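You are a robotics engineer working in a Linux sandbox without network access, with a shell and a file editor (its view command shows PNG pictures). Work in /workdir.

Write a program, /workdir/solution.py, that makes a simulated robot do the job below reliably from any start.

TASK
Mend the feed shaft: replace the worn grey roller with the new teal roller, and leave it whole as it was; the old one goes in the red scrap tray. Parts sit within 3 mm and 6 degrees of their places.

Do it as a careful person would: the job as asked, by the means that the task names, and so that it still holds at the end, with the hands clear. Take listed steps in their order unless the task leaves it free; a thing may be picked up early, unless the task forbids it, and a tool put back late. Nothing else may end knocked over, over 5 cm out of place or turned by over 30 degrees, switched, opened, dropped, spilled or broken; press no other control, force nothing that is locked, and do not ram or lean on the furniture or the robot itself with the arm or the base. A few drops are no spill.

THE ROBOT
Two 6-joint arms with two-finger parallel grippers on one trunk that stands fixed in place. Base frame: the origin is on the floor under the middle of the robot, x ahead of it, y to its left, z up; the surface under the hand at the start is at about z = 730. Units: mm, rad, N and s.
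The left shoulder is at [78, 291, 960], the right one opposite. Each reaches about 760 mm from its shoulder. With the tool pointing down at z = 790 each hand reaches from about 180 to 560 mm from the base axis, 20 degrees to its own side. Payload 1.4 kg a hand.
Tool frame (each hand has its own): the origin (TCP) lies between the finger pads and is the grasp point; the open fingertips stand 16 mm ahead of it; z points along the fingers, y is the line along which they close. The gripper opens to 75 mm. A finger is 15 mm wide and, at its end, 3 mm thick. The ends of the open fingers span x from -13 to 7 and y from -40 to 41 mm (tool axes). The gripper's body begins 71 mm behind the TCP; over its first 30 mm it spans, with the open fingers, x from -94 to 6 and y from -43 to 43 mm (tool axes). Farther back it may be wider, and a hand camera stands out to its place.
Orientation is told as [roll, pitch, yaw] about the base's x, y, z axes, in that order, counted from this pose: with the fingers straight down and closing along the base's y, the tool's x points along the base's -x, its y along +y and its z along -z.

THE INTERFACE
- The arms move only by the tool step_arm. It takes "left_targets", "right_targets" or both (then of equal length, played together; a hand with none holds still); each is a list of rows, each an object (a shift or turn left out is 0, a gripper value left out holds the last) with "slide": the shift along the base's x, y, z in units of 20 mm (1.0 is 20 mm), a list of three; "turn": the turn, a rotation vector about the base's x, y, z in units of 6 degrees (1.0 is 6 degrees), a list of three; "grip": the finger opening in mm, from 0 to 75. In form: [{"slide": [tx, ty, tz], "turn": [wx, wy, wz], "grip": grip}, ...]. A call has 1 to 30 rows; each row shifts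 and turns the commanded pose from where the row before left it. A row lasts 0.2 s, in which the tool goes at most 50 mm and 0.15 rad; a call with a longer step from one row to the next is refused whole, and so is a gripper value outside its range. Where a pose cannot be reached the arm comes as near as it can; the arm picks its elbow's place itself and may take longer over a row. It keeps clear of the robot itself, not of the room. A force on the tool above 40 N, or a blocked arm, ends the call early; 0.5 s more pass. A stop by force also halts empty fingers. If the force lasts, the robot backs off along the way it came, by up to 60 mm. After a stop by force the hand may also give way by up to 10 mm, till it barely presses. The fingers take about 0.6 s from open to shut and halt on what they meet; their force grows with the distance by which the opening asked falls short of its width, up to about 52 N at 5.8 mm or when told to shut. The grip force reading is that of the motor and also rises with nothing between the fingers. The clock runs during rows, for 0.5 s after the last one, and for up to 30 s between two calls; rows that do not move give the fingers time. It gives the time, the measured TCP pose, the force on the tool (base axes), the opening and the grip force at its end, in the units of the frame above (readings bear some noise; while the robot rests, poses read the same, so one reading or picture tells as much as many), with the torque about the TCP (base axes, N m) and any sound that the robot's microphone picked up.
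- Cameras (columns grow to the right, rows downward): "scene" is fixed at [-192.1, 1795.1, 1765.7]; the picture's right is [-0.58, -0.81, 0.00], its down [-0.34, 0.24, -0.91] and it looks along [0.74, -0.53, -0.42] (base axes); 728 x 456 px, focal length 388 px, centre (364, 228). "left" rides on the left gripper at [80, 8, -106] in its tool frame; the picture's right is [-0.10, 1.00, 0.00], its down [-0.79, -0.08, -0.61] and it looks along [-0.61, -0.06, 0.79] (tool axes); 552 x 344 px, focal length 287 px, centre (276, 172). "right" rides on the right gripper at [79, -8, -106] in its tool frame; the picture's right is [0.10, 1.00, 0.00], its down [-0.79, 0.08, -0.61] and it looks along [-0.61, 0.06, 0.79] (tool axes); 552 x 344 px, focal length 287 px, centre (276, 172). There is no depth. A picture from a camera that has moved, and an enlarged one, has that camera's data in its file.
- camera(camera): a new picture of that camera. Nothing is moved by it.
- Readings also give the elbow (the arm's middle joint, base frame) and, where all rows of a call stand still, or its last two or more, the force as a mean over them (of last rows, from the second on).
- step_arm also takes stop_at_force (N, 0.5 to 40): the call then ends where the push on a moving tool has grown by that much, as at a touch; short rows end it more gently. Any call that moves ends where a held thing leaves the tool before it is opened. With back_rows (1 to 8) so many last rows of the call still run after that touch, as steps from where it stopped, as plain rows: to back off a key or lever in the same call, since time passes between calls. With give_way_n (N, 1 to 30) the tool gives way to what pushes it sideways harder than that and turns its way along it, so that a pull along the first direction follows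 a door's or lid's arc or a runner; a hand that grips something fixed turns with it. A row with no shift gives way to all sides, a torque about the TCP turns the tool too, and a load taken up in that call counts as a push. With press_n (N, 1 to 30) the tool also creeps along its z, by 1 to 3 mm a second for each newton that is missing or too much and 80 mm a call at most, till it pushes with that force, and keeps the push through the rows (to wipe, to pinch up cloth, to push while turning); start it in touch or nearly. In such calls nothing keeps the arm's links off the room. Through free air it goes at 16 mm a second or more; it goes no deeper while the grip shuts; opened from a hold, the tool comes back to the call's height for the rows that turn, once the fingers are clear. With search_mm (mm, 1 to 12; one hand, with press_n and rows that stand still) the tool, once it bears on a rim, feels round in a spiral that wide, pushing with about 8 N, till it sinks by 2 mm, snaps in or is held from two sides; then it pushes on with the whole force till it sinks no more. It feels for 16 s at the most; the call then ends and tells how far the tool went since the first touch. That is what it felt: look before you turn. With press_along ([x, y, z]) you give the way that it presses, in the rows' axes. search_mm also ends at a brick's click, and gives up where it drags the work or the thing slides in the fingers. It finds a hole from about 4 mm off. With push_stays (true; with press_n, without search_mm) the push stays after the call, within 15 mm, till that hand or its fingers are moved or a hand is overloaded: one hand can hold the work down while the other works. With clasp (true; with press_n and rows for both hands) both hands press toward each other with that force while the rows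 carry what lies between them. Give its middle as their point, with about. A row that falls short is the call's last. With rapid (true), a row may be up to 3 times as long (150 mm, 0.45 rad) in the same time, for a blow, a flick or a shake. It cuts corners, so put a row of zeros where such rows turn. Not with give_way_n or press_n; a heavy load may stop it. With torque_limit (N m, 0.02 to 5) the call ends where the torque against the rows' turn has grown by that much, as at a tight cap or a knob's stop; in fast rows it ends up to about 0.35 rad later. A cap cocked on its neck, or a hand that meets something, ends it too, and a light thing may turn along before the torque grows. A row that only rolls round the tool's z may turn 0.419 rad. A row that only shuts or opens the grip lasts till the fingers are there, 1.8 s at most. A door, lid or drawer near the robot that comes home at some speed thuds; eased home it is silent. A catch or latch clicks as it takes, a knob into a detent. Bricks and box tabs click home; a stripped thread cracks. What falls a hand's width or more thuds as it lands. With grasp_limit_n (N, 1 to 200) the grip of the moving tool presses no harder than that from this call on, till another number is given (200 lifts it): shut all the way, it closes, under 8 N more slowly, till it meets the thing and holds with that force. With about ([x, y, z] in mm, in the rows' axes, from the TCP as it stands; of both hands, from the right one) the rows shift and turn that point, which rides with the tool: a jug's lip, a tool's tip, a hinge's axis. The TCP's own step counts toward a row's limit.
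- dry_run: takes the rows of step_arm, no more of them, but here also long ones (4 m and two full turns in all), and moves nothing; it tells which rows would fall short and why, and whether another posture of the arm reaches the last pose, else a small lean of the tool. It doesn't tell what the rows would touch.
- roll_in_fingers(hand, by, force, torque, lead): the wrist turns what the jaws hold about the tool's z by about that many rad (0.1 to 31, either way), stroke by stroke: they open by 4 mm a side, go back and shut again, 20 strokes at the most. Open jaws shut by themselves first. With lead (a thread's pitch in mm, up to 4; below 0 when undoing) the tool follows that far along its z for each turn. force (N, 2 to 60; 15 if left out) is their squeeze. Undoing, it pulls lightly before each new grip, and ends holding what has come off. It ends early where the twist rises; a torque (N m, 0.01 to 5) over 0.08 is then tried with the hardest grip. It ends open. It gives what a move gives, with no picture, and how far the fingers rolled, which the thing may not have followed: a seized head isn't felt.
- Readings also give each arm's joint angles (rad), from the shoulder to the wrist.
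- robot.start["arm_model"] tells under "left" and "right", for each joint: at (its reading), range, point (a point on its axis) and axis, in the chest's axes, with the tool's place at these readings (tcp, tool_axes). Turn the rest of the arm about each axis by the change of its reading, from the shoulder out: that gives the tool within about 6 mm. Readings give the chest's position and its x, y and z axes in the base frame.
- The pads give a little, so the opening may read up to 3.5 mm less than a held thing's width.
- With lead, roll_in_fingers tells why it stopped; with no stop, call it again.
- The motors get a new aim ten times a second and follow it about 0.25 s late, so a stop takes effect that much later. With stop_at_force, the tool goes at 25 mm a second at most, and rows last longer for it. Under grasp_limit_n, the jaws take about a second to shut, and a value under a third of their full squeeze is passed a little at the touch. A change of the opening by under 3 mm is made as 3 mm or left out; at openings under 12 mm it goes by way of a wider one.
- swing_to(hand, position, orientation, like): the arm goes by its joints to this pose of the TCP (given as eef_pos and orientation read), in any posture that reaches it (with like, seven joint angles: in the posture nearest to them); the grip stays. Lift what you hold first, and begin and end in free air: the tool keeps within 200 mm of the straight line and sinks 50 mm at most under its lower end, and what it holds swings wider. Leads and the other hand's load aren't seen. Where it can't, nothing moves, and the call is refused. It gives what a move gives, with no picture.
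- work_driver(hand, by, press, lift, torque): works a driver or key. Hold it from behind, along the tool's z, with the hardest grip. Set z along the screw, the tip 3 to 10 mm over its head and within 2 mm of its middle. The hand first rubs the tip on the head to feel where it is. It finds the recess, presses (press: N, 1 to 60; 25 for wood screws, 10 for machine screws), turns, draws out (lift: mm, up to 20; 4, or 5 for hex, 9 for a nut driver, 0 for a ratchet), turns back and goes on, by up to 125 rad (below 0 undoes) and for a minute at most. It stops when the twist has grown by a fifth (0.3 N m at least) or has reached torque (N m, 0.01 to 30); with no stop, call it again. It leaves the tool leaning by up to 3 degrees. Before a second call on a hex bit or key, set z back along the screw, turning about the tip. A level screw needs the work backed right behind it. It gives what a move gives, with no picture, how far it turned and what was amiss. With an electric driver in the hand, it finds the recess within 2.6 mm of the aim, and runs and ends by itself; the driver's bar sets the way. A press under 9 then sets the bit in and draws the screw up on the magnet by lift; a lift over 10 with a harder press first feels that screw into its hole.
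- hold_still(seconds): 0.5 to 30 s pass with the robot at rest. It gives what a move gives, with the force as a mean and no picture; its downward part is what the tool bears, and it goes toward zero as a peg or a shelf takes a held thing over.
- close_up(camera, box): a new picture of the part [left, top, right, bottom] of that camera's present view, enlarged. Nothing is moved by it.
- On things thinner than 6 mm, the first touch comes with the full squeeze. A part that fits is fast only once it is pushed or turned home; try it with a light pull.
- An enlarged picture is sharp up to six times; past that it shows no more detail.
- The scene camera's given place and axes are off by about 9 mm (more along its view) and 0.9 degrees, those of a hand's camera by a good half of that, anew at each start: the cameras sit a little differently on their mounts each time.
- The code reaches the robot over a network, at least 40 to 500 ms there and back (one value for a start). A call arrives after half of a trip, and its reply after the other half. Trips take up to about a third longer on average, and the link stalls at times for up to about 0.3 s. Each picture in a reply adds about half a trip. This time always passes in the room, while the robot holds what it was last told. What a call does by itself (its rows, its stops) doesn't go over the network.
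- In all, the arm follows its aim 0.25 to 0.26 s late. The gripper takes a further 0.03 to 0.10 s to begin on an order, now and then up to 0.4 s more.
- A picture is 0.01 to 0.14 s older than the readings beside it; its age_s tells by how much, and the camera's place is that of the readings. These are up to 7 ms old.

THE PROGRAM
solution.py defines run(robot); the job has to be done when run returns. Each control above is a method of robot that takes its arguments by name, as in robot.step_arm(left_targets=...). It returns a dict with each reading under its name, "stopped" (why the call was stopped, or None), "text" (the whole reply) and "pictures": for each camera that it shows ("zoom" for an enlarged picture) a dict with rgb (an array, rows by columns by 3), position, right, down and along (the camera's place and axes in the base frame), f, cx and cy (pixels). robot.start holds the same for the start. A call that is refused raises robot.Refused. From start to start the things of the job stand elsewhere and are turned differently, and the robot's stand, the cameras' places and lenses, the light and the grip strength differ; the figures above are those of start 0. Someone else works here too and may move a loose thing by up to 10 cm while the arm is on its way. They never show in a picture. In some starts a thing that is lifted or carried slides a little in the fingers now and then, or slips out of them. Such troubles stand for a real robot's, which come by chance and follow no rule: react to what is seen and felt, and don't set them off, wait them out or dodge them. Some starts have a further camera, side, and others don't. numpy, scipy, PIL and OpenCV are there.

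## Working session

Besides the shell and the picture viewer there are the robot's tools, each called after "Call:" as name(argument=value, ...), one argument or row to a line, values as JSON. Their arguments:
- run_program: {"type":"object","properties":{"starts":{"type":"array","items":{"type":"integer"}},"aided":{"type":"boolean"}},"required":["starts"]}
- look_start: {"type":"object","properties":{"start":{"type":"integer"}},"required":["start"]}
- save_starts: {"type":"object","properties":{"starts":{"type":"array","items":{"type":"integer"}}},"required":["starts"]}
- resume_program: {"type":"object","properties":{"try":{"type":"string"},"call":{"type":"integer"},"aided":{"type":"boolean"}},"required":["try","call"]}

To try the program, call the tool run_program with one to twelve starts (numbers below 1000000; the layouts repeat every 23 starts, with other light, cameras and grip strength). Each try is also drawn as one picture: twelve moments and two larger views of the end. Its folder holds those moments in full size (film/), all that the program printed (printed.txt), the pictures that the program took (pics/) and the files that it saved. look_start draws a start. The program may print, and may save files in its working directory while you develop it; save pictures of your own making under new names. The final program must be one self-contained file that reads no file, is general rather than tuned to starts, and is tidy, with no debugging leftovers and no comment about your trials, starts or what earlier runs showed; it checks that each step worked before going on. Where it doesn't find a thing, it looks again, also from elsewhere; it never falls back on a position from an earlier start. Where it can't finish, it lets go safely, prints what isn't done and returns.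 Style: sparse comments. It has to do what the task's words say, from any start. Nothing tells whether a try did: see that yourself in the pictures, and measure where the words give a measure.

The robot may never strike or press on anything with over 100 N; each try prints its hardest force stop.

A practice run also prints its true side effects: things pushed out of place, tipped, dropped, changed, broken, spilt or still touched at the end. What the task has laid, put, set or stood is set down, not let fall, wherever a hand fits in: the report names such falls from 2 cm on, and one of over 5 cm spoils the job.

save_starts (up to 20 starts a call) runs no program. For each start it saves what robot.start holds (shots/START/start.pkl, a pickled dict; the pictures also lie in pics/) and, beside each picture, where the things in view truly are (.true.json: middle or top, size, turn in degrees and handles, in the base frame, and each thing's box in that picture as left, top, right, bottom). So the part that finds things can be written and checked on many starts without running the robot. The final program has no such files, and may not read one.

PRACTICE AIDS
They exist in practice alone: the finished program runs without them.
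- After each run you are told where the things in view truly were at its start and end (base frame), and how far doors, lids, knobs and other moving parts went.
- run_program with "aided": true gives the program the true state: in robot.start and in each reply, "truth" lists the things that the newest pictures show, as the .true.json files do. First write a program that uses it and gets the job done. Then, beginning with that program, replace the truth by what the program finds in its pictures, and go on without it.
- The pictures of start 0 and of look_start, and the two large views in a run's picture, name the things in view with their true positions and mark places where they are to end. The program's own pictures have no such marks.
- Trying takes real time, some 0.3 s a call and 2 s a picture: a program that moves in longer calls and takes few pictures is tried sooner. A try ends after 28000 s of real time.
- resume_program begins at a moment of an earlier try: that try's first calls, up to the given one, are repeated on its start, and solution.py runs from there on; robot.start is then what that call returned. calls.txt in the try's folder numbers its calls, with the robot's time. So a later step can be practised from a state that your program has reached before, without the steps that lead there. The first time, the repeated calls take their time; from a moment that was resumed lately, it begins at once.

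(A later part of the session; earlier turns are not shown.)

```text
[331]    sight_stand   q [0.77] F [ 5. -4. -0.] gap 35.8
[331]    seated True  q [0.92]
[331] check
[337]    find_stand  <[519.4  56.4 732.9] tilt [0.1 0.1] yaw -176> [446.48 274.5  734.  ] 5 q [0.91 0.88]
[339]    find_tray  [446.58 274.37 734.  ] q [] F [2. 0. 1.] gap 35.8
[352] undone [] setbacks 0
[352] cpu 48 MB 320

start 8: the program ran to its end; ended at 704 s after 334 calls; force stops 0; side effects: none; picture: runs/042_start8/film.png
truly, at the start (base frame, mm): feed shaft stand middle [479.0, 37.0, 792.0], turned -136.0 degrees; new teal roller middle [434.0, -271.0, 754.0], turned 71.0 degrees; shaft spacer middle [479.0, 37.0, 798.0], turned -136.0 degrees; feed roller middle [479.0, 37.0, 819.0], turned -136.0 degrees; drive gear middle [479.0, 37.0, 839.0], turned -136.0 degrees; retaining cap middle [479.0, 37.0, 854.0], turned -136.0 degrees; worn grey roller middle [481.0, 34.0, 775.0], turned -136.0 degrees; scrap top [546.0, 205.0, 734.0], turned -114.0 degrees; roller board middle [505.0, -227.0, 734.0], turned -105.0 degrees; red scrap tray middle [546.0, 205.0, 746.0], turned -114.0 degrees
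truly, at the end (base frame, mm): feed shaft stand middle [479.0, 36.0, 792.0], turned -135.0 degrees; bronze bush middle [479.0, 36.0, 755.0], turned -136.0 degrees; new teal roller middle [482.0, 34.0, 775.0], turned -136.0 degrees; shaft spacer middle [479.0, 36.0, 798.0], turned -135.0 degrees; feed roller middle [479.0, 36.0, 819.0], turned -135.0 degrees; drive gear middle [479.0, 36.0, 839.0], turned -140.0 degrees; retaining cap middle [479.0, 36.0, 854.0], turned -125.0 degrees; worn grey roller middle [549.0, 207.0, 749.0], turned -99.0 degrees; scrap top [547.0, 205.0, 734.0], turned -114.0 degrees; roller board middle [505.0, -227.0, 734.0], turned -105.0 degrees; red scrap tray middle [547.0, 205.0, 746.0], turned -114.0 degrees
aw -170> q [0.66 0.69] F [ 0. -1. -3.] gap 31.8
[262] put_on L
[266]    sight_stand   q [0.74] F [-2. -2.  1.] gap 74.7
[266]    watch True  q [0.74] F [-2. -2.  1.] gap 74.7
[268]    see_load  <[ 7.7  1.8 18.2] tilt [-28.4  -5. ] z-0.86 yaw -170> q [0.81 0.8 ] F [-2.  2. -0.] gap 31.8
[271]    gauge  <[  0.2   1.2 128.5] tilt [-0.2 -0.6] yaw -0> q [0.8  0.73 0.65] F [ 2. -1.  1.] gap 31.8
[275]    gauge  <[ -0.3   0.4 130. ] tilt [ 0.  -0.1] yaw 0> q [0.78 0.73 0.76] F [-1.  2.  0.] gap 31.8
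  ! 276 the left tool went since the first touch: [-0.9, 0.1, -20.3] | stopped in row 3 (left hand): it sank and bears again, or is held from two sides 
[276]    feel_down  <[  0.5   0.3 102.8] tilt [0.5 0.9] yaw 0> q [] F [-1.  0.  3.] gap 31.8
[276]    threaded True  q [] F [-1.  0.  3.] gap 31.8
[279]    sight_stand   q [0.72] F [ 4. -3. -0.] gap 51.8
[279]    seated True  q [0.88]
[279] pick L cap G(yaw -170 pitch 30)
[283]    sight True <[387.7  53.7 731.9] tilt [-0. -0.] yaw 133> q [0.84] F [-0. -0.  2.] gap 37.0
[287]    close_on   q [] F [-2.  2.  1.] gap 15.9
[289]    see_load  <[ 5.7  1.4 18.7] tilt [-28.3  -5.1] z-0.87 yaw -170> q [0.92 0.89] F [-0.  0. -1.] gap 15.9
[289] put_on L
[293]    sight_stand   q [0.74] F [-1. -1.  3.] gap 74.7
[293]    watch True  q [0.74] F [-1. -1.  3.] gap 74.7
[295]    see_load  <[ 5.9  1.6 20.5] tilt [-28.3  -5.1] z-0.87 yaw -170> q [0.99 1.  ] F [0. 0. 2.] gap 15.9
[298]    gauge  <[ -0.1   0.  130. ] tilt [0.1 0.1] yaw -0> q [0.79 0.73 0.87] F [0. 0. 1.] gap 15.9
[302]    gauge  <[ -0.1   0.2 126.6] tilt [-0.1  0.1] yaw -0> q [0.78 0.74 0.87] F [-4.  2. -1.] gap 15.9
  ! 303 the left tool went since the first touch: [0.0, 0.5, -4.4] 
[303]    feel_down  <[ -0.4   0.6 117.2] tilt [-0.7 -0.2] yaw -0> q [] F [-2.  3.  7.] gap 15.9
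[304]    see_load  <[ 5.8  1.4 19. ] tilt [-28.3  -5.1] z-0.87 yaw -170> q [0.85 0.92] F [-2.  3.  7.] gap 15.9
[306]    gauge  <[ -0.1   0.1 117.3] tilt [-0.7 -0.2] yaw -0> q [0.79 0.75 0.73] F [-2.  3.  7.] gap 15.9
[306]    threaded True  q [0.79 0.75 0.73] F [-2.  3.  7.] gap 15.9
[306] push_cap L <[464.5  29.6 868. ] tilt [ 22.4 -17.9] z-0.87 yaw -38> 24
  ! 309 heard: snap 
[313]    sight_stand   q [0.77] F [ 3. -2. -1.] gap 35.9
[313]    seated True  q [0.73]
[313] check
[319]    find_stand  <[471.3  27.1 731.4] tilt [0.  0.3] yaw 131> [543.34 192.87 734.  ] 5 q [0.93 0.94]
[321]    find_tray  [543.62 194.   734.  ] q [] F [ 4. -0. -0.] gap 35.9
[334] undone [] setbacks 0
[334] cpu 44 MB 320

start 11: the program ran to its end; ended at 594 s after 349 calls; force stops 0; side effects: none; picture: runs/042_start11/film.png
truly, at the start (base frame, mm): feed shaft stand middle [464.0, 1.0, 792.0], turned -98.0 degrees; new teal roller middle [399.0, -255.0, 754.0], turned -8.0 degrees; feed roller middle [464.0, 1.0, 819.0], turned -98.0 degrees; drive gear middle [464.0, 1.0, 839.0], turned -98.0 degrees; retaining cap middle [464.0, 1.0, 854.0], turned -98.0 degrees; worn grey roller middle [467.0, 0.0, 775.0], turned -98.0 degrees; scrap top [396.0, 152.0, 734.0], turned -112.0 degrees; red scrap tray middle [396.0, 152.0, 746.0], turned -112.0 degrees; roller board middle [383.0, -231.0, 734.0], turned -76.0 degrees; feed shaft leaflet middle [670.0, -49.0, 863.0], turned -83.0 degrees
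truly, at the end (base frame, mm): feed shaft stand middle [464.0, 1.0, 792.0], turned -98.0 degrees; bronze bush middle [464.0, 0.0, 755.0], turned -90.0 degrees; new teal roller middle [467.0, 0.0, 775.0], turned -90.0 degrees; shaft spacer middle [464.0, 0.0, 798.0], turned -89.0 degrees; feed roller middle [464.0, 0.0, 819.0], turned -96.0 degrees; drive gear middle [464.0, 0.0, 839.0], turned -92.0 degrees; retaining cap middle [464.0, 1.0, 854.0], turned -93.0 degrees; worn grey roller middle [401.0, 157.0, 749.0], turned -91.0 degrees; scrap top [398.0, 152.0, 734.0], turned -112.0 degrees; roller board middle [383.0, -231.0, 734.0], turned -76.0 degrees; red scrap tray middle [398.0, 152.0, 746.0], turned -112.0 degrees
5] z-0.86 yaw 140> q [0.78 0.77] F [-1.  0. -2.] gap 31.8
[275] put_on L
[279]    sight_stand   q [0.75] F [-1.  0.  2.] gap 74.7
[279]    watch True  q [0.75] F [-1.  0.  2.] gap 74.7
[281]    see_load  <[ 7.  -5.9 19.6] tilt [-22.1  18.5] z-0.86 yaw 140> q [0.74 0.75] F [0. 0. 1.] gap 31.8
[284]    gauge  <[ -2.1  -0.8 132.1] tilt [-0.1 -0.1] yaw 0> q [0.8  0.77 0.8 ] F [-1.  0.  1.] gap 31.8
[288]    gauge  <[ -0.6   0.1 128.1] tilt [-0.1 -0. ] yaw -0> q [0.79 0.77 1.  ] F [0. 0. 2.] gap 31.8
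  ! 289 the left tool went since the first touch: [-0.5, -0.3, -20.1] | stopped in row 3 (left hand): it sank and bears again, or is held from two sides 
[289]    feel_down  <[  0.1   0.4 102.7] tilt [ 0. -0.] yaw -0> q [] F [ 2. -1.  2.] gap 31.8
[289]    threaded True  q [] F [ 2. -1.  2.] gap 31.8
[292]    sight_stand   q [0.59] F [ 1. -3.  0.] gap 51.6
[292]    seated True  q [0.95]
[292] pick L cap G(yaw -220 pitch 30)
[296]    sight True <[376.9  20.9 731.5] tilt [-0.  0.] yaw -172> q [0.88] F [-0.  1.  2.] gap 36.6
[302]    close_on   q [] F [-2.  1.  2.] gap 15.6
[304]    see_load  <[ 5.6 -4.1 19.5] tilt [-22.   18.3] z-0.87 yaw 140> q [0.94 0.94] F [ 0.  0. -3.] gap 15.6
[304] put_on L
[308]    sight_stand   q [0.76] F [ 0. -0.  2.] gap 74.7
[308]    watch True  q [0.76] F [ 0. -0.  2.] gap 74.7
[310]    see_load  <[ 5.4 -4.7 19.2] tilt [-22.   18.3] z-0.87 yaw 140> q [1.   0.99] F [-4.  3.  0.] gap 15.6
[313]    gauge  <[  0.5   1.1 131.7] tilt [0.1 0.5] yaw -0> q [0.78 0.74 0.94] F [ 2. -1.  1.] gap 15.6
[317]    gauge  <[  0.    0.  128.2] tilt [0.1 0.1] yaw 0> q [0.74 0.75 0.97] F [ 1. -1.  2.] gap 15.6
  ! 318 the left tool went since the first touch: [0.1, -0.1, 0.2] 
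[318]    feel_down  <[  0.7   1.3 118.3] tilt [0.1 0.1] yaw 0> q [] F [-1.  2.  4.] gap 15.6
[319]    see_load  <[ 5.2 -4.2 19.5] tilt [-22.   18.3] z-0.87 yaw 140> q [0.85 0.89] F [-1.  2.  4.] gap 15.6
[321]    gauge  <[  0.1  -0.4 117.4] tilt [0.1 0.1] yaw 0> q [0.7  0.73 0.84] F [-1.  2.  4.] gap 15.6
[321]    threaded True  q [0.7  0.73 0.84] F [-1.  2.  4.] gap 15.6
[321] push_cap L <[453.7  -1.1 867.6] tilt [ 19.  -21.5] z-0.87 yaw -48> 24
  ! 324 heard: snap 
[328]    sight_stand   q [0.67] F [ 2. -1.  1.] gap 35.7
[328]    seated True  q [0.71]
[328] check
[334]    find_stand  <[459.6  -6.7 730.4] tilt [0.1 0.4] yaw 171> [394.84 147.72 734.  ] 5 q [0.95 0.93]
[336]    find_tray  [395.56 148.46 734.  ] q [] F [ 2. -0.  1.] gap 35.7
[349] undone [] setbacks 0
[349] cpu 44 MB 319

start 14: the program ran to its end; ended at 578 s after 319 calls; force stops 0; side effects: none; picture: runs/042_start14/film.png
truly, at the start (base frame, mm): feed shaft stand middle [473.0, 148.0, 792.0], turned -91.0 degrees; new teal roller middle [398.0, -24.0, 754.0], turned 161.0 degrees; shaft spacer middle [473.0, 148.0, 798.0], turned -91.0 degrees; feed roller middle [473.0, 148.0, 819.0], turned -91.0 degrees; drive gear middle [473.0, 148.0, 839.0], turned -91.0 degrees; retaining cap middle [473.0, 148.0, 854.0], turned -91.0 degrees; worn grey roller middle [476.0, 148.0, 775.0], turned -91.0 degrees; scrap top [422.0, 336.0, 734.0], turned -95.0 degrees; roller board middle [380.0, -96.0, 734.0], turned -73.0 degrees; red scrap tray middle [422.0, 336.0, 746.0], turned -95.0 degrees; feed shaft leaflet middle [665.0, 167.0, 863.0], turned -95.0 degrees
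truly, at the end (base frame, mm): feed shaft stand middle [473.0, 148.0, 792.0], turned -91.0 degrees; bronze bush middle [473.0, 148.0, 755.0], turned -90.0 degrees; new teal roller middle [477.0, 148.0, 775.0], turned -91.0 degrees; shaft spacer middle [473.0, 148.0, 798.0], turned -91.0 degrees; feed roller middle [473.0, 148.0, 819.0], turned -91.0 degrees; drive gear middle [473.0, 148.0, 839.0], turned -91.0 degrees; retaining cap middle [473.0, 148.0, 854.0], turned -92.0 degrees; worn grey roller middle [426.0, 339.0, 749.0], turned -62.0 degrees; scrap top [424.0, 336.0, 734.0], turned -95.0 degrees; red scrap tray middle [424.0, 336.0, 746.0], turned -95.0 degrees; roller board middle [381.0, -96.0, 734.0], turned -73.0 degrees
  q [] F [-2.  1.  1.] gap 32.7
[247]    see_load  <[ 6.8 -3.8 18.6] tilt [-24.9  14.4] z-0.86 yaw 150> q [0.81 0.81] F [ 2. -1. -1.] gap 32.7
[247] put_on L
[251]    sight_stand   q [0.77] F [ 1. -0.  2.] gap 74.9
[251]    watch True  q [0.77] F [ 1. -0.  2.] gap 74.9
[253]    see_load  <[ 6.4 -3.8 18.3] tilt [-24.9  14.4] z-0.86 yaw 150> q [0.8  0.77] F [ 1. -0.  1.] gap 32.7
[256]    gauge  <[  0.8  -0.3 130.5] tilt [ 0.  -0.2] yaw -0> q [0.91 0.78 0.71] F [-0.  0.  0.] gap 32.7
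[260]    gauge  <[  0.6   0.7 128.3] tilt [ 0.  -0.3] yaw -0> q [0.94 0.79 0.74] F [-1. -1.  0.] gap 32.7
  ! 261 the left tool went since the first touch: [0.0, -0.1, -0.1] 
[261]    feel_down  <[  0.2   0.4 102. ] tilt [0.6 0. ] yaw 0> q [] F [-0.  0.  6.] gap 32.7
[261]    threaded True  q [] F [-0.  0.  6.] gap 32.7
[264]    sight_stand   q [0.71] F [ 3. -2. -0.] gap 52.8
[264]    seated True  q [0.82]
[264] pick L cap G(yaw -210 pitch 30)
[268]    sight True <[393.4 163.7 731.3] tilt [-0.  0.] yaw -172> q [0.89] F [ 1. -0.  2.] gap 36.9
[272]    close_on   q [] F [-1.  1.  0.] gap 15.6
[274]    see_load  <[ 6.  -3.4 20.3] tilt [-24.7  14.4] z-0.87 yaw 150> q [1. 1.] F [ 0. -0. -2.] gap 15.6
[274] put_on L
[278]    sight_stand   q [0.78] F [-1. -0.  2.] gap 74.9
[278]    watch True  q [0.78] F [-1. -0.  2.] gap 74.9
[280]    see_load  <[ 6.  -3.3 20.4] tilt [-24.7  14.4] z-0.87 yaw 150> q [0.9  0.92] F [0. 0. 1.] gap 15.6
[283]    gauge  <[  0.2   0.5 128.5] tilt [0.  0.1] yaw 0> q [0.88 0.77 0.91] F [ 0. -0.  1.] gap 15.6
[287]    gauge  <[ -0.4   0.8 128.1] tilt [0.1 0. ] yaw 0> q [0.91 0.77 0.91] F [-1. -0.  0.] gap 15.6
  ! 288 the left tool went since the first touch: [-0.3, 0.3, -4.4] 
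[288]    feel_down  <[  0.4   1.5 118.1] tilt [-0.4  0.7] yaw 0> q [] F [-3.  3.  6.] gap 15.6
[289]    see_load  <[ 6.3 -3.4 20.5] tilt [-24.7  14.4] z-0.87 yaw 150> q [0.84 0.81] F [-3.  3.  6.] gap 15.6
[291]    gauge  <[ -0.9   0.5 116.9] tilt [-0.4  0.8] yaw 0> q [0.83 0.8  0.41] F [-3.  3.  6.] gap 15.6
[291]    threaded True  q [0.83 0.8  0.41] F [-3.  3.  6.] gap 15.6
[291] push_cap L <[469.1 139.9 869.5] tilt [ 24.3 -14.9] z-0.87 yaw -31> 24
  ! 294 heard: snap 
[298]    sight_stand   q [0.79] F [ 3. -2. -0.] gap 35.7
[298]    seated True  q [0.76]
[298] check
[304]    find_stand  <[475.8 136.5 731.4] tilt [0.2 0.3] yaw 178> [428.22 328.14 734.  ] 5 q [0.93 0.91]
[306]    find_tray  [428.4  327.59 734.  ] q [] F [2. 0. 1.] gap 35.7
[319] undone [] setbacks 0
[319] cpu 42 MB 312

start 15: the program ran to its end; ended at 589 s after 339 calls; force stops 0; side effects: none; picture: runs/042_start15/film.png
truly, at the start (base frame, mm): feed shaft stand middle [470.0, 191.0, 792.0], turned -55.0 degrees; new teal roller middle [450.0, -90.0, 754.0], turned 39.0 degrees; shaft spacer middle [470.0, 191.0, 798.0], turned -55.0 degrees; feed roller middle [470.0, 191.0, 819.0], turned -55.0 degrees; drive gear middle [470.0, 191.0, 839.0], turned -55.0 degrees; retaining cap middle [470.0, 191.0, 854.0], turned -55.0 degrees; worn grey roller middle [473.0, 193.0, 775.0], turned -55.0 degrees; scrap top [521.0, 351.0, 734.0], turned -72.0 degrees; roller board middle [502.0, -15.0, 734.0], turned -82.0 degrees; red scrap tray middle [521.0, 351.0, 746.0], turned -72.0 degrees
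truly, at the end (base frame, mm): feed shaft stand middle [470.0, 191.0, 792.0], turned -54.0 degrees; new teal roller middle [474.0, 193.0, 775.0], turned -55.0 degrees; shaft spacer middle [471.0, 191.0, 798.0], turned -61.0 degrees; feed roller middle [470.0, 191.0, 819.0], turned -60.0 degrees; drive gear middle [470.0, 192.0, 839.0], turned -55.0 degrees; retaining cap middle [470.0, 191.0, 854.0], turned -55.0 degrees; worn grey roller middle [519.0, 355.0, 749.0], turned 5.0 degrees; scrap top [522.0, 351.0, 734.0], turned -72.0 degrees; red scrap tray middle [522.0, 351.0, 746.0], turned -72.0 degrees
] z-0.87 yaw 120> q [0.78 0.78] F [ 0.  0. -2.] gap 32.8
[265] put_on L
[269]    sight_stand   q [0.74] F [-0. -0.  2.] gap 74.6
[269]    watch True  q [0.74] F [-0. -0.  2.] gap 74.6
[271]    see_load  <[ 4.2 -7.6 19.2] tilt [-14.3  24.7] z-0.87 yaw 120> q [0.77 0.77] F [ 1. -1.  1.] gap 32.8
[274]    gauge  <[  1.4  -1.6 130.1] tilt [ 0.  -0.1] yaw -0> q [0.88 0.77 0.71] F [ 0. -0.  1.] gap 32.8
[278]    gauge  <[  0.2  -0.3 127. ] tilt [-0. -0.] yaw 0> q [0.88 0.78 0.7 ] F [-4.  0. -0.] gap 32.8
  ! 279 the left tool went since the first touch: [-0.6, -0.2, -20.4] | stopped in row 3 (left hand): it sank and bears again, or is held from two sides 
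[279]    feel_down  <[  1.6   0.8 102.4] tilt [ 0.1 -0.4] yaw -0> q [] F [-1.  1.  3.] gap 32.8
[279]    threaded True  q [] F [-1.  1.  3.] gap 32.8
[282]    sight_stand   q [0.69] F [ 4. -1. -0.] gap 52.8
[282]    seated True  q [0.75]
[282] pick L cap G(yaw -240 pitch 30)
[286]    sight True <[382.1 211.  731.7] tilt [-0.  0.] yaw -136> q [0.84] F [0. 0. 1.] gap 36.7
[292]    close_on   q [] F [ 1. -0.  2.] gap 15.6
[294]    see_load  <[ 2.9 -4.9 19.4] tilt [-14.4  24.8] z-0.87 yaw 120> q [0.97 0.96] F [ 1. -0. -3.] gap 15.6
[294] put_on L
[298]    sight_stand   q [0.79] F [-1. -0.  1.] gap 74.6
[298]    watch True  q [0.79] F [-1. -0.  1.] gap 74.6
[300]    see_load  <[ 3.2 -5.4 19.2] tilt [-14.4  24.8] z-0.87 yaw 120> q [0.93 0.94] F [-0. -1.  2.] gap 15.6
[303]    gauge  <[ -0.2  -0.6 129.9] tilt [ 0.2 -0.1] yaw 0> q [0.85 0.75 0.94] F [-0.  0. -0.] gap 15.6
[307]    gauge  <[  0.4  -0.2 129.8] tilt [0.1 0. ] yaw -0> q [0.87 0.76 0.9 ] F [1. 0. 1.] gap 15.6
  ! 308 the left tool went since the first touch: [0.3, -0.2, -2.3] 
[308]    feel_down  <[  0.8   0.7 118.4] tilt [0.3 0.5] yaw 1> q [] F [ 1. -0.  7.] gap 15.6
[309]    see_load  <[ 3.8 -5.1 19.5] tilt [-14.4  24.8] z-0.87 yaw 120> q [0.95 0.93] F [ 1. -0.  7.] gap 15.6
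[311]    gauge  <[ -0.3   0.1 117.2] tilt [0.3 0.5] yaw 1> q [0.83 0.76 0.66] F [ 1. -0.  7.] gap 15.6
[311]    threaded True  q [0.83 0.76 0.66] F [ 1. -0.  7.] gap 15.6
[311] push_cap L <[458.7 184.9 867.9] tilt [ 26.2 -11.5] z-0.87 yaw -23> 24
  ! 314 heard: snap 
[318]    sight_stand   q [0.76] F [ 2. -1. -0.] gap 35.6
[318]    seated True  q [0.75]
[318] check
[324]    find_stand  <[465.2 183.5 730.1] tilt [0.  0.3] yaw -144> [520.85 342.89 734.  ] 5 q [0.9  0.93]
[326]    find_tray  [521.12 343.77 734.  ] q [] F [2. 1. 0.] gap 35.6
[339] undone [] setbacks 0
[339] cpu 41 MB 313

start 16: the program ran to its end; ended at 596 s after 336 calls; force stops 0; side effects: none; picture: runs/042_start16/film.png
truly, at the start (base frame, mm): feed shaft stand middle [472.0, -8.0, 792.0], turned -82.0 degrees; new teal roller middle [430.0, -259.0, 754.0], turned 179.0 degrees; feed roller middle [472.0, -8.0, 819.0], turned -82.0 degrees; drive gear middle [472.0, -8.0, 839.0], turned -82.0 degrees; retaining cap middle [472.0, -8.0, 854.0], turned -82.0 degrees; worn grey roller middle [476.0, -8.0, 775.0], turned -82.0 degrees; scrap top [457.0, 166.0, 734.0], turned -78.0 degrees; red scrap tray middle [457.0, 166.0, 746.0], turned -78.0 degrees; roller board middle [508.0, -277.0, 734.0], turned -78.0 degrees
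truly, at the end (base frame, mm): feed shaft stand middle [473.0, -7.0, 792.0], turned -79.0 degrees; bronze bush middle [473.0, -7.0, 755.0], turned -80.0 degrees; new teal roller middle [477.0, -6.0, 775.0], turned -80.0 degrees; shaft spacer middle [474.0, -7.0, 798.0], turned -71.0 degrees; feed roller middle [474.0, -7.0, 819.0], turned -78.0 degrees; drive gear middle [473.0, -7.0, 839.0], turned -79.0 degrees; retaining cap middle [473.0, -7.0, 854.0], turned -69.0 degrees; worn grey roller middle [458.0, 170.0, 749.0], turned -21.0 degrees; scrap top [459.0, 165.0, 734.0], turned -78.0 degrees; roller board middle [508.0, -277.0, 734.0], turned -78.0 degrees; red scrap tray middle [459.0, 165.0, 746.0], turned -78.0 degrees
.2] tilt [-18.4  21.9] z-0.87 yaw 130> q [0.78 0.79] F [ 0. -1. -2.] gap 32.3
[263] put_on L
[267]    sight_stand   q [0.82] F [-0.  0.  1.] gap 74.9
[267]    watch True  q [0.82] F [-0.  0.  1.] gap 74.9
[269]    see_load  <[ 4.5 -5.5 18.2] tilt [-18.4  21.9] z-0.87 yaw 130> q [0.76 0.76] F [1. 1. 1.] gap 32.3
[272]    gauge  <[ -1.4  -1.4 129.6] tilt [ 0. -0.] yaw -0> q [0.91 0.82 0.89] F [-0.  0.  1.] gap 32.3
[276]    gauge  <[  0.7   1.  127.6] tilt [ 0. -0.] yaw -0> q [0.87 0.83 0.72] F [0. 0. 1.] gap 32.3
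  ! 277 the left tool went since the first touch: [-0.3, 0.2, -20.3] | stopped in row 3 (left hand): it sank and bears again, or is held from two sides 
[277]    feel_down  <[  0.2   0.5 102.3] tilt [0.7 0.1] yaw -0> q [] F [-1.  1.  3.] gap 32.3
[277]    threaded True  q [] F [-1.  1.  3.] gap 32.3
[280]    sight_stand   q [0.76] F [ 3. -2. -1.] gap 52.4
[280]    seated True  q [0.79]
[280] pick L cap G(yaw -230 pitch 30)
[284]    sight True <[384.    3.3 732.3] tilt [-0. -0.] yaw -172> q [0.82] F [-0.  1.  1.] gap 37.2
[288]    close_on   q [] F [-1.  1.  2.] gap 16.0
[290]    see_load  <[ 3.7 -3.9 19.6] tilt [-18.5  22. ] z-0.87 yaw 130> q [0.97 0.97] F [ 1. -1. -2.] gap 16.0
[290] put_on L
[294]    sight_stand   q [0.83] F [1. 0. 1.] gap 74.9
[294]    watch True  q [0.83] F [1. 0. 1.] gap 74.9
[296]    see_load  <[ 3.6 -4.2 19.5] tilt [-18.5  22. ] z-0.87 yaw 130> q [0.97 0.97] F [-3.  3. -0.] gap 16.0
[299]    gauge  <[ -1.4   1.6 130.7] tilt [-0.   0.2] yaw 0> q [0.8  0.85 0.94] F [-1. -0.  1.] gap 16.0
[303]    gauge  <[ -0.3   0.2 125.1] tilt [0.1 0.2] yaw 0> q [0.71 0.82 0.97] F [ 3. -1.  1.] gap 16.0
  ! 304 the left tool went since the first touch: [0.1, -0.2, -3.8] 
[304]    feel_down  <[  0.8   1.2 117.2] tilt [0.1 0.5] yaw 1> q [] F [1. 1. 9.] gap 16.0
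[305]    see_load  <[ 3.6 -4.  19.8] tilt [-18.5  22. ] z-0.87 yaw 130> q [0.92 0.88] F [1. 1. 9.] gap 16.0
[307]    gauge  <[ -0.1  -0.  117.1] tilt [0.1 0.5] yaw 1> q [0.86 0.83 0.75] F [1. 1. 9.] gap 16.0
[307]    threaded True  q [0.86 0.83 0.75] F [1. 1. 9.] gap 16.0
[307] push_cap L <[466.2 -18.6 869. ] tilt [ 21.2 -19.3] z-0.87 yaw -42> 24
  ! 311 heard: snap 
[315]    sight_stand   q [0.8] F [ 3. -2.  0.] gap 35.7
[315]    seated True  q [0.69]
[315] check
[321]    find_stand  <[472.5 -20.8 731.4] tilt [0.1 0.2] yaw -173> [461.74 149.85 734.  ] 5 q [0.91 0.91]
[323]    find_tray  [460.19 152.88 734.  ] q [] F [ 1. -1.  2.] gap 35.7
[336] undone [] setbacks 0
[336] cpu 41 MB 306

start 17: the program ran to its end; ended at 661 s after 365 calls; force stops 0; side effects: none; picture: runs/042_start17/film.png
truly, at the start (base frame, mm): feed shaft stand middle [478.0, 63.0, 792.0], turned -108.0 degrees; new teal roller middle [393.0, -240.0, 754.0], turned -47.0 degrees; shaft spacer middle [478.0, 63.0, 798.0], turned -108.0 degrees; feed roller middle [478.0, 63.0, 819.0], turned -108.0 degrees; drive gear middle [478.0, 63.0, 839.0], turned -108.0 degrees; retaining cap middle [478.0, 63.0, 854.0], turned -108.0 degrees; worn grey roller middle [481.0, 62.0, 775.0], turned -108.0 degrees; scrap top [479.0, 259.0, 734.0], turned -87.0 degrees; roller board middle [408.0, -147.0, 734.0], turned -96.0 degrees; red scrap tray middle [479.0, 259.0, 746.0], turned -87.0 degrees; feed shaft leaflet middle [718.0, 89.0, 863.0], turned -80.0 degrees
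truly, at the end (base frame, mm): feed shaft stand middle [478.0, 63.0, 792.0], turned -108.0 degrees; bronze bush middle [478.0, 62.0, 755.0], turned -102.0 degrees; new teal roller middle [482.0, 62.0, 775.0], turned -101.0 degrees; shaft spacer middle [478.0, 62.0, 798.0], turned -114.0 degrees; feed roller middle [479.0, 63.0, 819.0], turned -116.0 degrees; drive gear middle [478.0, 62.0, 839.0], turned -107.0 degrees; retaining cap middle [478.0, 63.0, 854.0], turned -117.0 degrees; worn grey roller middle [482.0, 263.0, 749.0], turned -70.0 degrees; scrap top [481.0, 259.0, 734.0], turned -87.0 degrees; red scrap tray middle [481.0, 259.0, 746.0], turned -87.0 degrees; roller board middle [408.0, -147.0, 734.0], turned -96.0 degrees
   close_on   q [] F [ 1. -1. -1.] gap 32.7
[287]    see_load  <[ 6.6 -4.4 19.4] tilt [-24.9  14.3] z-0.87 yaw 150> q [0.69 0.69] F [ 0.  0. -2.] gap 32.7
[287] put_on L
[291]    sight_stand   q [0.77] F [-0.  0.  3.] gap 74.8
[291]    watch True  q [0.77] F [-0.  0.  3.] gap 74.8
[293]    see_load  <[ 6.9 -4.1 19.3] tilt [-24.9  14.3] z-0.87 yaw 150> q [0.78 0.8 ] F [0. 1. 2.] gap 32.7
[296]    gauge  <[ -2.1   0.7 133. ] tilt [-0.1 -0.6] yaw 0> q [0.84 0.75 0.87] F [0. 1. 1.] gap 32.7
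[300]    gauge  <[  1.5   0.7 126.3] tilt [-0.1 -0.2] yaw 0> q [0.85 0.77 0.86] F [-1.  1.  0.] gap 32.7
  ! 301 the left tool went since the first touch: [0.2, -0.1, -0.2] 
[301]    feel_down  <[ -0.4   0.2 101. ] tilt [ 1.  -0.2] yaw 1> q [] F [1. 0. 8.] gap 32.7
[301]    threaded True  q [] F [1. 0. 8.] gap 32.7
[304]    sight_stand   q [0.7] F [ 1. -1. -2.] gap 52.7
[304]    seated True  q [0.84]
[304] pick L cap G(yaw -210 pitch 30)
[308]    sight True <[398.5 106.7 731. ] tilt [-0.  0.] yaw -180> q [0.93] F [ 0. -0.  2.] gap 36.7
[316]    close_on   q [] F [-0.  1. -0.] gap 15.7
[318]    see_load  <[ 5.1 -2.6 19.3] tilt [-24.9  14.2] z-0.87 yaw 150> q [1. 1.] F [-0.  0. -2.] gap 15.7
[318] put_on L
[322]    sight_stand   q [0.81] F [0. 1. 2.] gap 74.8
[322]    watch True  q [0.81] F [0. 1. 2.] gap 74.8
[324]    see_load  <[ 5.1 -3.6 19.2] tilt [-24.9  14.2] z-0.87 yaw 150> q [1. 1.] F [-0.  1.  0.] gap 15.7
[327]    gauge  <[ -1.3   3.4 131.3] tilt [0.  0.4] yaw -0> q [0.78 0.75 0.97] F [ 0. -1.  1.] gap 15.7
[331]    gauge  <[ -0.6  -0.  127.9] tilt [-0.   0.3] yaw 0> q [0.78 0.76 0.93] F [ 0. -0.  1.] gap 15.7
  ! 332 the left tool went since the first touch: [-0.4, 0.3, -4.6] 
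[332]    feel_down  <[  0.8   2.7 118.2] tilt [-1.1 -0.2] yaw -0> q [] F [-0.  2.  8.] gap 15.7
[333]    see_load  <[ 5.  -3.1 19.5] tilt [-24.9  14.2] z-0.87 yaw 150> q [0.86 0.9 ] F [-0.  2.  8.] gap 15.7
[335]    gauge  <[  0.1  -0.1 117.3] tilt [-1.1 -0.2] yaw -0> q [0.79 0.79 0.78] F [-0.  2.  8.] gap 15.7
[335]    threaded True  q [0.79 0.79 0.78] F [-0.  2.  8.] gap 15.7
[335] push_cap L <[476.3  84.1 867.6] tilt [ 20.1 -20.3] z-0.87 yaw -45> 24
  ! 340 heard: snap 
[344]    sight_stand   q [0.72] F [ 3. -2. -0.] gap 35.6
[344]    seated True  q [0.52]
[344] check
[350]    find_stand  <[481.1  81.4 730.6] tilt [0.  0.2] yaw 164> [477.87 279.7  734.  ] 5 q [0.9  0.91]
[352]    find_tray  [478.37 280.33 734.  ] q [] F [ 3. -0.  1.] gap 35.6
[365] undone [] setbacks 1
[365] cpu 68 MB 309

start 19: the program ran to its end; ended at 576 s after 320 calls; force stops 0; side effects: none; picture: runs/042_start19/film.png
truly, at the start (base frame, mm): feed shaft stand middle [478.0, 106.0, 792.0], turned -153.0 degrees; new teal roller middle [494.0, -103.0, 754.0], turned -151.0 degrees; feed roller middle [478.0, 106.0, 819.0], turned -153.0 degrees; drive gear middle [478.0, 106.0, 839.0], turned -153.0 degrees; retaining cap middle [478.0, 106.0, 854.0], turned -153.0 degrees; worn grey roller middle [480.0, 103.0, 775.0], turned -153.0 degrees; scrap top [579.0, 323.0, 734.0], turned -67.0 degrees; red scrap tray middle [579.0, 323.0, 746.0], turned -67.0 degrees; roller board middle [533.0, -147.0, 734.0], turned -102.0 degrees
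truly, at the end (base frame, mm): feed shaft stand middle [479.0, 107.0, 792.0], turned -152.0 degrees; bronze bush middle [479.0, 107.0, 755.0], turned -158.0 degrees; new teal roller middle [480.0, 103.0, 775.0], turned -158.0 degrees; shaft spacer middle [479.0, 107.0, 798.0], turned -150.0 degrees; feed roller middle [479.0, 107.0, 819.0], turned -161.0 degrees; drive gear middle [479.0, 107.0, 839.0], turned -152.0 degrees; retaining cap middle [479.0, 107.0, 854.0], turned -141.0 degrees; worn grey roller middle [584.0, 323.0, 749.0], turned -103.0 degrees; scrap top [581.0, 324.0, 734.0], turned -67.0 degrees; red scrap tray middle [581.0, 324.0, 746.0], turned -67.0 degrees; roller board middle [534.0, -147.0, 734.0], turned -102.0 degrees
lt [-24.7 -14.3] z-0.87 yaw -150> q [0.74 0.74] F [ 3.  0. -2.] gap 32.6
[246] put_on L
[250]    sight_stand   q [0.83] F [-1. -0.  1.] gap 75.1
[250]    watch True  q [0.83] F [-1. -0.  1.] gap 75.1
[252]    see_load  <[ 6.4  2.7 18.3] tilt [-24.7 -14.3] z-0.87 yaw -150> q [0.75 0.72] F [0. 0. 1.] gap 32.6
[255]    gauge  <[ -2.    0.5 130.5] tilt [-0.   0.4] yaw -0> q [0.79 0.82 0.79] F [-2.  0.  0.] gap 32.6
[259]    gauge  <[ -0.7   1.2 128.4] tilt [0.  0.3] yaw -0> q [0.8  0.85 0.92] F [ 0. -0.  1.] gap 32.6
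  ! 260 the left tool went since the first touch: [-0.2, 0.5, -20.1] | stopped in row 3 (left hand): it sank and bears again, or is held from two sides 
[260]    feel_down  <[ -0.8   1.6 102.5] tilt [0.2 0.4] yaw -0> q [] F [-1.  1.  2.] gap 32.6
[260]    threaded True  q [] F [-1.  1.  2.] gap 32.6
[263]    sight_stand   q [0.74] F [ 3. -1. -1.] gap 52.7
[263]    seated True  q [0.84]
[263] pick L cap G(yaw -150 pitch 30)
[267]    sight True <[430.6  12.2 732.7] tilt [-0.  0.] yaw 112> q [0.86] F [ 0. -1.  1.] gap 36.7
[273]    close_on   q [] F [-1.  0.  2.] gap 15.6
[275]    see_load  <[ 5.2  2.3 18.9] tilt [-24.7 -14.3] z-0.87 yaw -150> q [0.99 0.99] F [ 3. -3. -2.] gap 15.6
[275] put_on L
[279]    sight_stand   q [0.88] F [1. 0. 0.] gap 75.1
[279]    watch True  q [0.88] F [1. 0. 0.] gap 75.1
[281]    see_load  <[ 5.2  2.8 18.7] tilt [-24.7 -14.3] z-0.87 yaw -150> q [1. 1.] F [-1.  1.  1.] gap 15.6
[284]    gauge  <[ -3.4  -0.4 129. ] tilt [-0.2 -0.2] yaw -0> q [0.78 0.87 0.94] F [0. 1. 1.] gap 15.6
[288]    gauge  <[ -1.1   1.2 127.7] tilt [0.2 0.2] yaw -0> q [0.82 0.86 0.94] F [0. 0. 2.] gap 15.6
  ! 289 the left tool went since the first touch: [0.5, 0.6, -4.5] 
[289]    feel_down  <[ -1.4   1.1 118.2] tilt [-0.3  0.3] yaw 1> q [] F [1. 0. 7.] gap 15.6
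[290]    see_load  <[ 5.3  2.7 18.8] tilt [-24.7 -14.3] z-0.87 yaw -150> q [0.88 0.86] F [1. 0. 7.] gap 15.6
[292]    gauge  <[ -0.4   0.2 117.5] tilt [-0.3  0.3] yaw 1> q [0.83 0.89 0.94] F [1. 0. 7.] gap 15.6
[292]    threaded True  q [0.83 0.89 0.94] F [1. 0. 7.] gap 15.6
[292] push_cap L <[466.5 101.7 866.9] tilt [ 23.5 -16.4] z-0.87 yaw -34> 24
  ! 295 heard: snap 
[299]    sight_stand   q [0.77] F [ 2. -2. -0.] gap 35.7
[299]    seated True  q [0.68]
[299] check
[305]    find_stand  <[471.7  99.  730.7] tilt [-0.1  0.4] yaw 114> [580.13 315.93 734.  ] 5 q [0.91 0.93]
[307]    find_tray  [579.92 316.64 734.  ] q [] F [-4.  0. -1.] gap 35.7
[320] undone [] setbacks 0
[320] cpu 40 MB 294

start 32: the program ran to its end; ended at 776 s after 391 calls; force stops 0; side effects: none; picture: runs/042_start32/film.png
truly, at the start (base frame, mm): feed shaft stand middle [442.0, 64.0, 792.0], turned -77.0 degrees; new teal roller middle [645.0, -123.0, 754.0], turned 156.0 degrees; shaft spacer middle [442.0, 64.0, 798.0], turned -77.0 degrees; feed roller middle [442.0, 64.0, 819.0], turned -77.0 degrees; drive gear middle [442.0, 64.0, 839.0], turned -77.0 degrees; retaining cap middle [442.0, 64.0, 854.0], turned -77.0 degrees; worn grey roller middle [446.0, 65.0, 775.0], turned -77.0 degrees; scrap top [304.0, 193.0, 734.0], turned -33.0 degrees; red scrap tray middle [304.0, 193.0, 746.0], turned -33.0 degrees
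truly, at the end (base frame, mm): feed shaft stand middle [443.0, 66.0, 792.0], turned -74.0 degrees; bronze bush middle [443.0, 66.0, 755.0], turned -66.0 degrees; new teal roller middle [447.0, 67.0, 775.0], turned -68.0 degrees; shaft spacer middle [444.0, 65.0, 798.0], turned -98.0 degrees; feed roller middle [444.0, 65.0, 819.0], turned -78.0 degrees; drive gear middle [443.0, 66.0, 839.0], turned -76.0 degrees; retaining cap middle [443.0, 66.0, 854.0], turned -76.0 degrees; worn grey roller middle [310.0, 199.0, 749.0], turned -67.0 degrees; scrap top [304.0, 192.0, 734.0], turned -33.0 degrees; red scrap tray middle [304.0, 192.0, 746.0], turned -33.0 degrees
[0.74] F [-1.  0.  2.] gap 74.5
[318]    watch True  q [0.74] F [-1.  0.  2.] gap 74.5
[320]    see_load  <[ 2.7 -6.1 17.7] tilt [-9.9 26.9] z-0.87 yaw 110> q [0.85 0.84] F [-3.  2.  1.] gap 32.3
[323]    gauge  <[ -0.9  -0.1 134.6] tilt [0.6 0.1] yaw -0> q [0.73 0.71 0.93] F [-0.  2.  2.] gap 32.3
[327]    gauge  <[  0.6   0.7 129.3] tilt [ 0.1 -0. ] yaw -0> q [0.72 0.7  0.9 ] F [ 0. -1.  2.] gap 32.3
  ! 328 the left tool went since the first touch: [-0.2, 0.5, -20.5] | stopped in row 3 (left hand): it sank and bears again, or is held from two sides 
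[328]    feel_down  <[  1.2   0.3 104.1] tilt [ 0.1 -0.1] yaw -0> q [] F [-2.  0.  3.] gap 32.2
[328]    threaded True  q [] F [-2.  0.  3.] gap 32.2
[331]    sight_stand   q [0.63] F [ 1.  0. -1.] gap 52.2
[331]    seated True  q [0.8]
[331] pick L cap G(yaw -250 pitch 30)
[335]    sight True <[428.7 175.1 732. ] tilt [-0. -0.] yaw -129> q [0.97] F [-1.  0.  2.] gap 37.2
[341]    close_on   q [] F [-2.  1.  2.] gap 15.8
[343]    see_load  <[ 1.2 -4.  19.2] tilt [-9.9 26.9] z-0.87 yaw 110> q [0.99 0.99] F [ 0.  1. -2.] gap 15.8
[343] put_on L
[347]    sight_stand   q [0.72] F [ 0. -1.  1.] gap 74.5
[347]    watch True  q [0.72] F [ 0. -1.  1.] gap 74.5
[349]    see_load  <[ 2.  -3.7 19.5] tilt [-9.9 26.9] z-0.87 yaw 110> q [1. 1.] F [-0.  0.  1.] gap 15.8
[352]    gauge  <[  0.3   0.6 131.8] tilt [0.6 0.5] yaw -0> q [0.71 0.71 0.93] F [-0.  0.  2.] gap 15.8
[356]    gauge  <[  1.6   0.6 127.7] tilt [0.1 0.2] yaw -0> q [0.71 0.71 0.86] F [0. 0. 1.] gap 15.8
[360]    gauge  <[  0.5  -0.6 128.7] tilt [0. 0.] yaw 0> q [0.72 0.7  0.96] F [-0. -0.  1.] gap 15.8
  ! 361 the left tool went since the first touch: [-0.1, 0.1, 0.0] 
[361]    feel_down  <[  0.2  -0.1 117.7] tilt [ 0.5 -1.2] yaw -1> q [] F [-0.  1.  5.] gap 15.8
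[362]    see_load  <[ 2.  -3.8 19. ] tilt [-9.9 26.9] z-0.87 yaw 110> q [0.85 0.9 ] F [-0.  1.  5.] gap 15.8
[364]    gauge  <[ -0.3   0.4 118.2] tilt [ 0.5 -1.2] yaw -1> q [0.73 0.7  0.89] F [-0.  1.  5.] gap 15.8
[364]    threaded True  q [0.73 0.7  0.89] F [-0.  1.  5.] gap 15.8
[364] push_cap L <[426.7  82.8 866.4] tilt [ 17.4 -22.9] z-0.87 yaw -52> 24
  ! 366 heard: snap 
[370]    sight_stand   q [0.7] F [ 2. -2. -2.] gap 35.8
[370]    seated True  q [0.75]
[370] check
[376]    find_stand  <[431.6  78.9 730.6] tilt [0.1 0. ] yaw -164> [286.64 200.97 734.  ] 5 q [0.91 0.89]
[378]    find_tray  [287.08 202.68 734.  ] q [] F [ 1. -2.  2.] gap 35.8
[391] undone [] setbacks 1
[391] cpu 74 MB 319

start 41: the program ran to its end; ended at 639 s after 334 calls; force stops 0; side effects: none; picture: runs/042_start41/film.png
truly, at the start (base frame, mm): feed shaft stand middle [434.0, 35.0, 792.0], turned -86.0 degrees; new teal roller middle [400.0, -174.0, 754.0], turned -173.0 degrees; shaft spacer middle [434.0, 35.0, 798.0], turned -86.0 degrees; feed roller middle [434.0, 35.0, 819.0], turned -86.0 degrees; drive gear middle [434.0, 35.0, 839.0], turned -86.0 degrees; retaining cap middle [434.0, 35.0, 854.0], turned -86.0 degrees; worn grey roller middle [438.0, 36.0, 775.0], turned -86.0 degrees; scrap top [613.0, 128.0, 734.0], turned -145.0 degrees; roller board middle [336.0, -149.0, 734.0], turned -148.0 degrees; feed shaft leaflet middle [615.0, -269.0, 863.0], turned -130.0 degrees; red scrap tray middle [613.0, 128.0, 746.0], turned -145.0 degrees
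truly, at the end (base frame, mm): feed shaft stand middle [435.0, 34.0, 792.0], turned -84.0 degrees; bronze bush middle [435.0, 35.0, 755.0], turned -84.0 degrees; new teal roller middle [439.0, 35.0, 775.0], turned -86.0 degrees; shaft spacer middle [435.0, 34.0, 798.0], turned -86.0 degrees; feed roller middle [435.0, 34.0, 819.0], turned -86.0 degrees; drive gear middle [435.0, 34.0, 839.0], turned -87.0 degrees; retaining cap middle [435.0, 34.0, 854.0], turned -86.0 degrees; worn grey roller middle [622.0, 128.0, 749.0], turned -85.0 degrees; scrap top [615.0, 128.0, 734.0], turned -145.0 degrees; roller board middle [336.0, -149.0, 734.0], turned -148.0 degrees; feed shaft leaflet middle [615.0, -269.0, 863.0], turned -130.0 degrees
   q [] F [0. 1. 0.] gap 32.0
[262]    see_load  <[ 4.1 -5.4 18.3] tilt [-18.4  21.9] z-0.87 yaw 130> q [0.81 0.8 ] F [ 0. -0. -2.] gap 32.0
[262] put_on L
[266]    sight_stand   q [0.83] F [ 0. -1.  2.] gap 74.6
[266]    watch True  q [0.83] F [ 0. -1.  2.] gap 74.6
[268]    see_load  <[ 4.  -5.2 18.4] tilt [-18.4  21.9] z-0.87 yaw 130> q [0.78 0.78] F [-2.  2.  1.] gap 32.0
[271]    gauge  <[  0.7  -0.  129.6] tilt [-0.3 -0.5] yaw -0> q [0.84 0.81 0.71] F [0. 0. 1.] gap 32.0
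[275]    gauge  <[  0.1   0.9 127.8] tilt [-0.2 -0.6] yaw -0> q [0.84 0.82 0.67] F [1. 0. 0.] gap 32.0
  ! 276 the left tool went since the first touch: [0.2, 0.1, -0.1] 
[276]    feel_down  <[ -1.4  -1.4 101.2] tilt [-0.5 -0.8] yaw -1> q [] F [-3.  1.  6.] gap 32.0
[276]    threaded True  q [] F [-3.  1.  6.] gap 32.0
[279]    sight_stand   q [0.69] F [ 4. -2. -1.] gap 51.8
[279]    seated True  q [0.78]
[279] pick L cap G(yaw -230 pitch 30)
[283]    sight True <[442.  127.9 731.5] tilt [-0.  0.] yaw -154> q [0.84] F [ 1. -0.  2.] gap 36.8
[287]    close_on   q [] F [0. 1. 3.] gap 15.7
[289]    see_load  <[ 4.2 -4.8 20.3] tilt [-18.5  21.9] z-0.87 yaw 130> q [1. 1.] F [ 0.  0. -2.] gap 15.7
[289] put_on L
[293]    sight_stand   q [0.83] F [ 0. -1.  1.] gap 74.6
[293]    watch True  q [0.83] F [ 0. -1.  1.] gap 74.6
[295]    see_load  <[ 3.7 -4.7 20.4] tilt [-18.5  21.9] z-0.87 yaw 130> q [0.97 0.96] F [-1. -0.  1.] gap 15.7
[298]    gauge  <[ -0.4   3.9 130. ] tilt [0.8 0.5] yaw 0> q [0.9  0.82 0.85] F [ 0. -0.  1.] gap 15.7
[302]    gauge  <[  0.7  -1.4 127.1] tilt [0.2 0.5] yaw -0> q [0.81 0.81 0.81] F [-0. -1.  2.] gap 15.7
  ! 303 the left tool went since the first touch: [0.0, -0.1, 0.1] 
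[303]    feel_down  <[ -0.2  -0.3 118. ] tilt [ 0.4 -0.2] yaw -1> q [] F [ 1. -0.  6.] gap 15.7
[304]    see_load  <[ 3.9 -4.8 20.6] tilt [-18.5  21.9] z-0.87 yaw 130> q [0.69 0.72] F [ 1. -0.  6.] gap 15.7
[306]    gauge  <[ -0.   -0.2 117.3] tilt [ 0.4 -0.2] yaw -1> q [0.84 0.85 0.7 ] F [ 1. -0.  6.] gap 15.7
[306]    threaded True  q [0.84 0.85 0.7 ] F [ 1. -0.  6.] gap 15.7
[306] push_cap L <[424.8  35.  869.7] tilt [ 20.  -20.6] z-0.87 yaw -45> 24
  ! 309 heard: snap 
[313]    sight_stand   q [0.74] F [ 3. -2. -0.] gap 35.5
[313]    seated True  q [0.57]
[313] check
[319]    find_stand  <[428.8  30.1 731.2] tilt [0.1 0.1] yaw -176> [616.23 120.58 734.  ] 5 q [0.85 0.93]
[321]    find_tray  [615.28 119.44 734.  ] q [] F [-6.  2. -1.] gap 35.5
[334] undone [] setbacks 0
[334] cpu 42 MB 312
```

```bash
cd /workdir; for s in 4 6 7 8 11 14 15 16 17 19 32 41; do echo "== $s"; grep -h -B2 Setback runs/042_start$s/printed.txt | cut -c1-170; grep -h -i "force stop\|hardest" runs/042_start$s/*.txt | head -2; done; ls runs/042_start7
```

```text
== 4
[325]    sight_stand   q [0.7] F [ 2. -1.  1.] gap 35.6
[325]    seated False  q [0.49]
Setback: the cap isn't on its seat
== 6
== 7
== 8
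== 11
== 14
== 15
== 16
== 17
[145] pick R teal G(yaw -180 pitch 36)
[149]    sight False None q [0.32] F [ 0. -1.  2.] gap 55.9
Setback: the new teal roller isn't where it was
== 19
== 32
[154] pick R teal G(yaw -90 pitch 36)
[158]    sight False None q [0.19] F [-8. -3.  0.] gap 47.7
Setback: the new teal roller isn't where it was
== 41
calls.txt
film
film.png
pics
printed.txt
rec.pkl
solution.py
states.pkl
```

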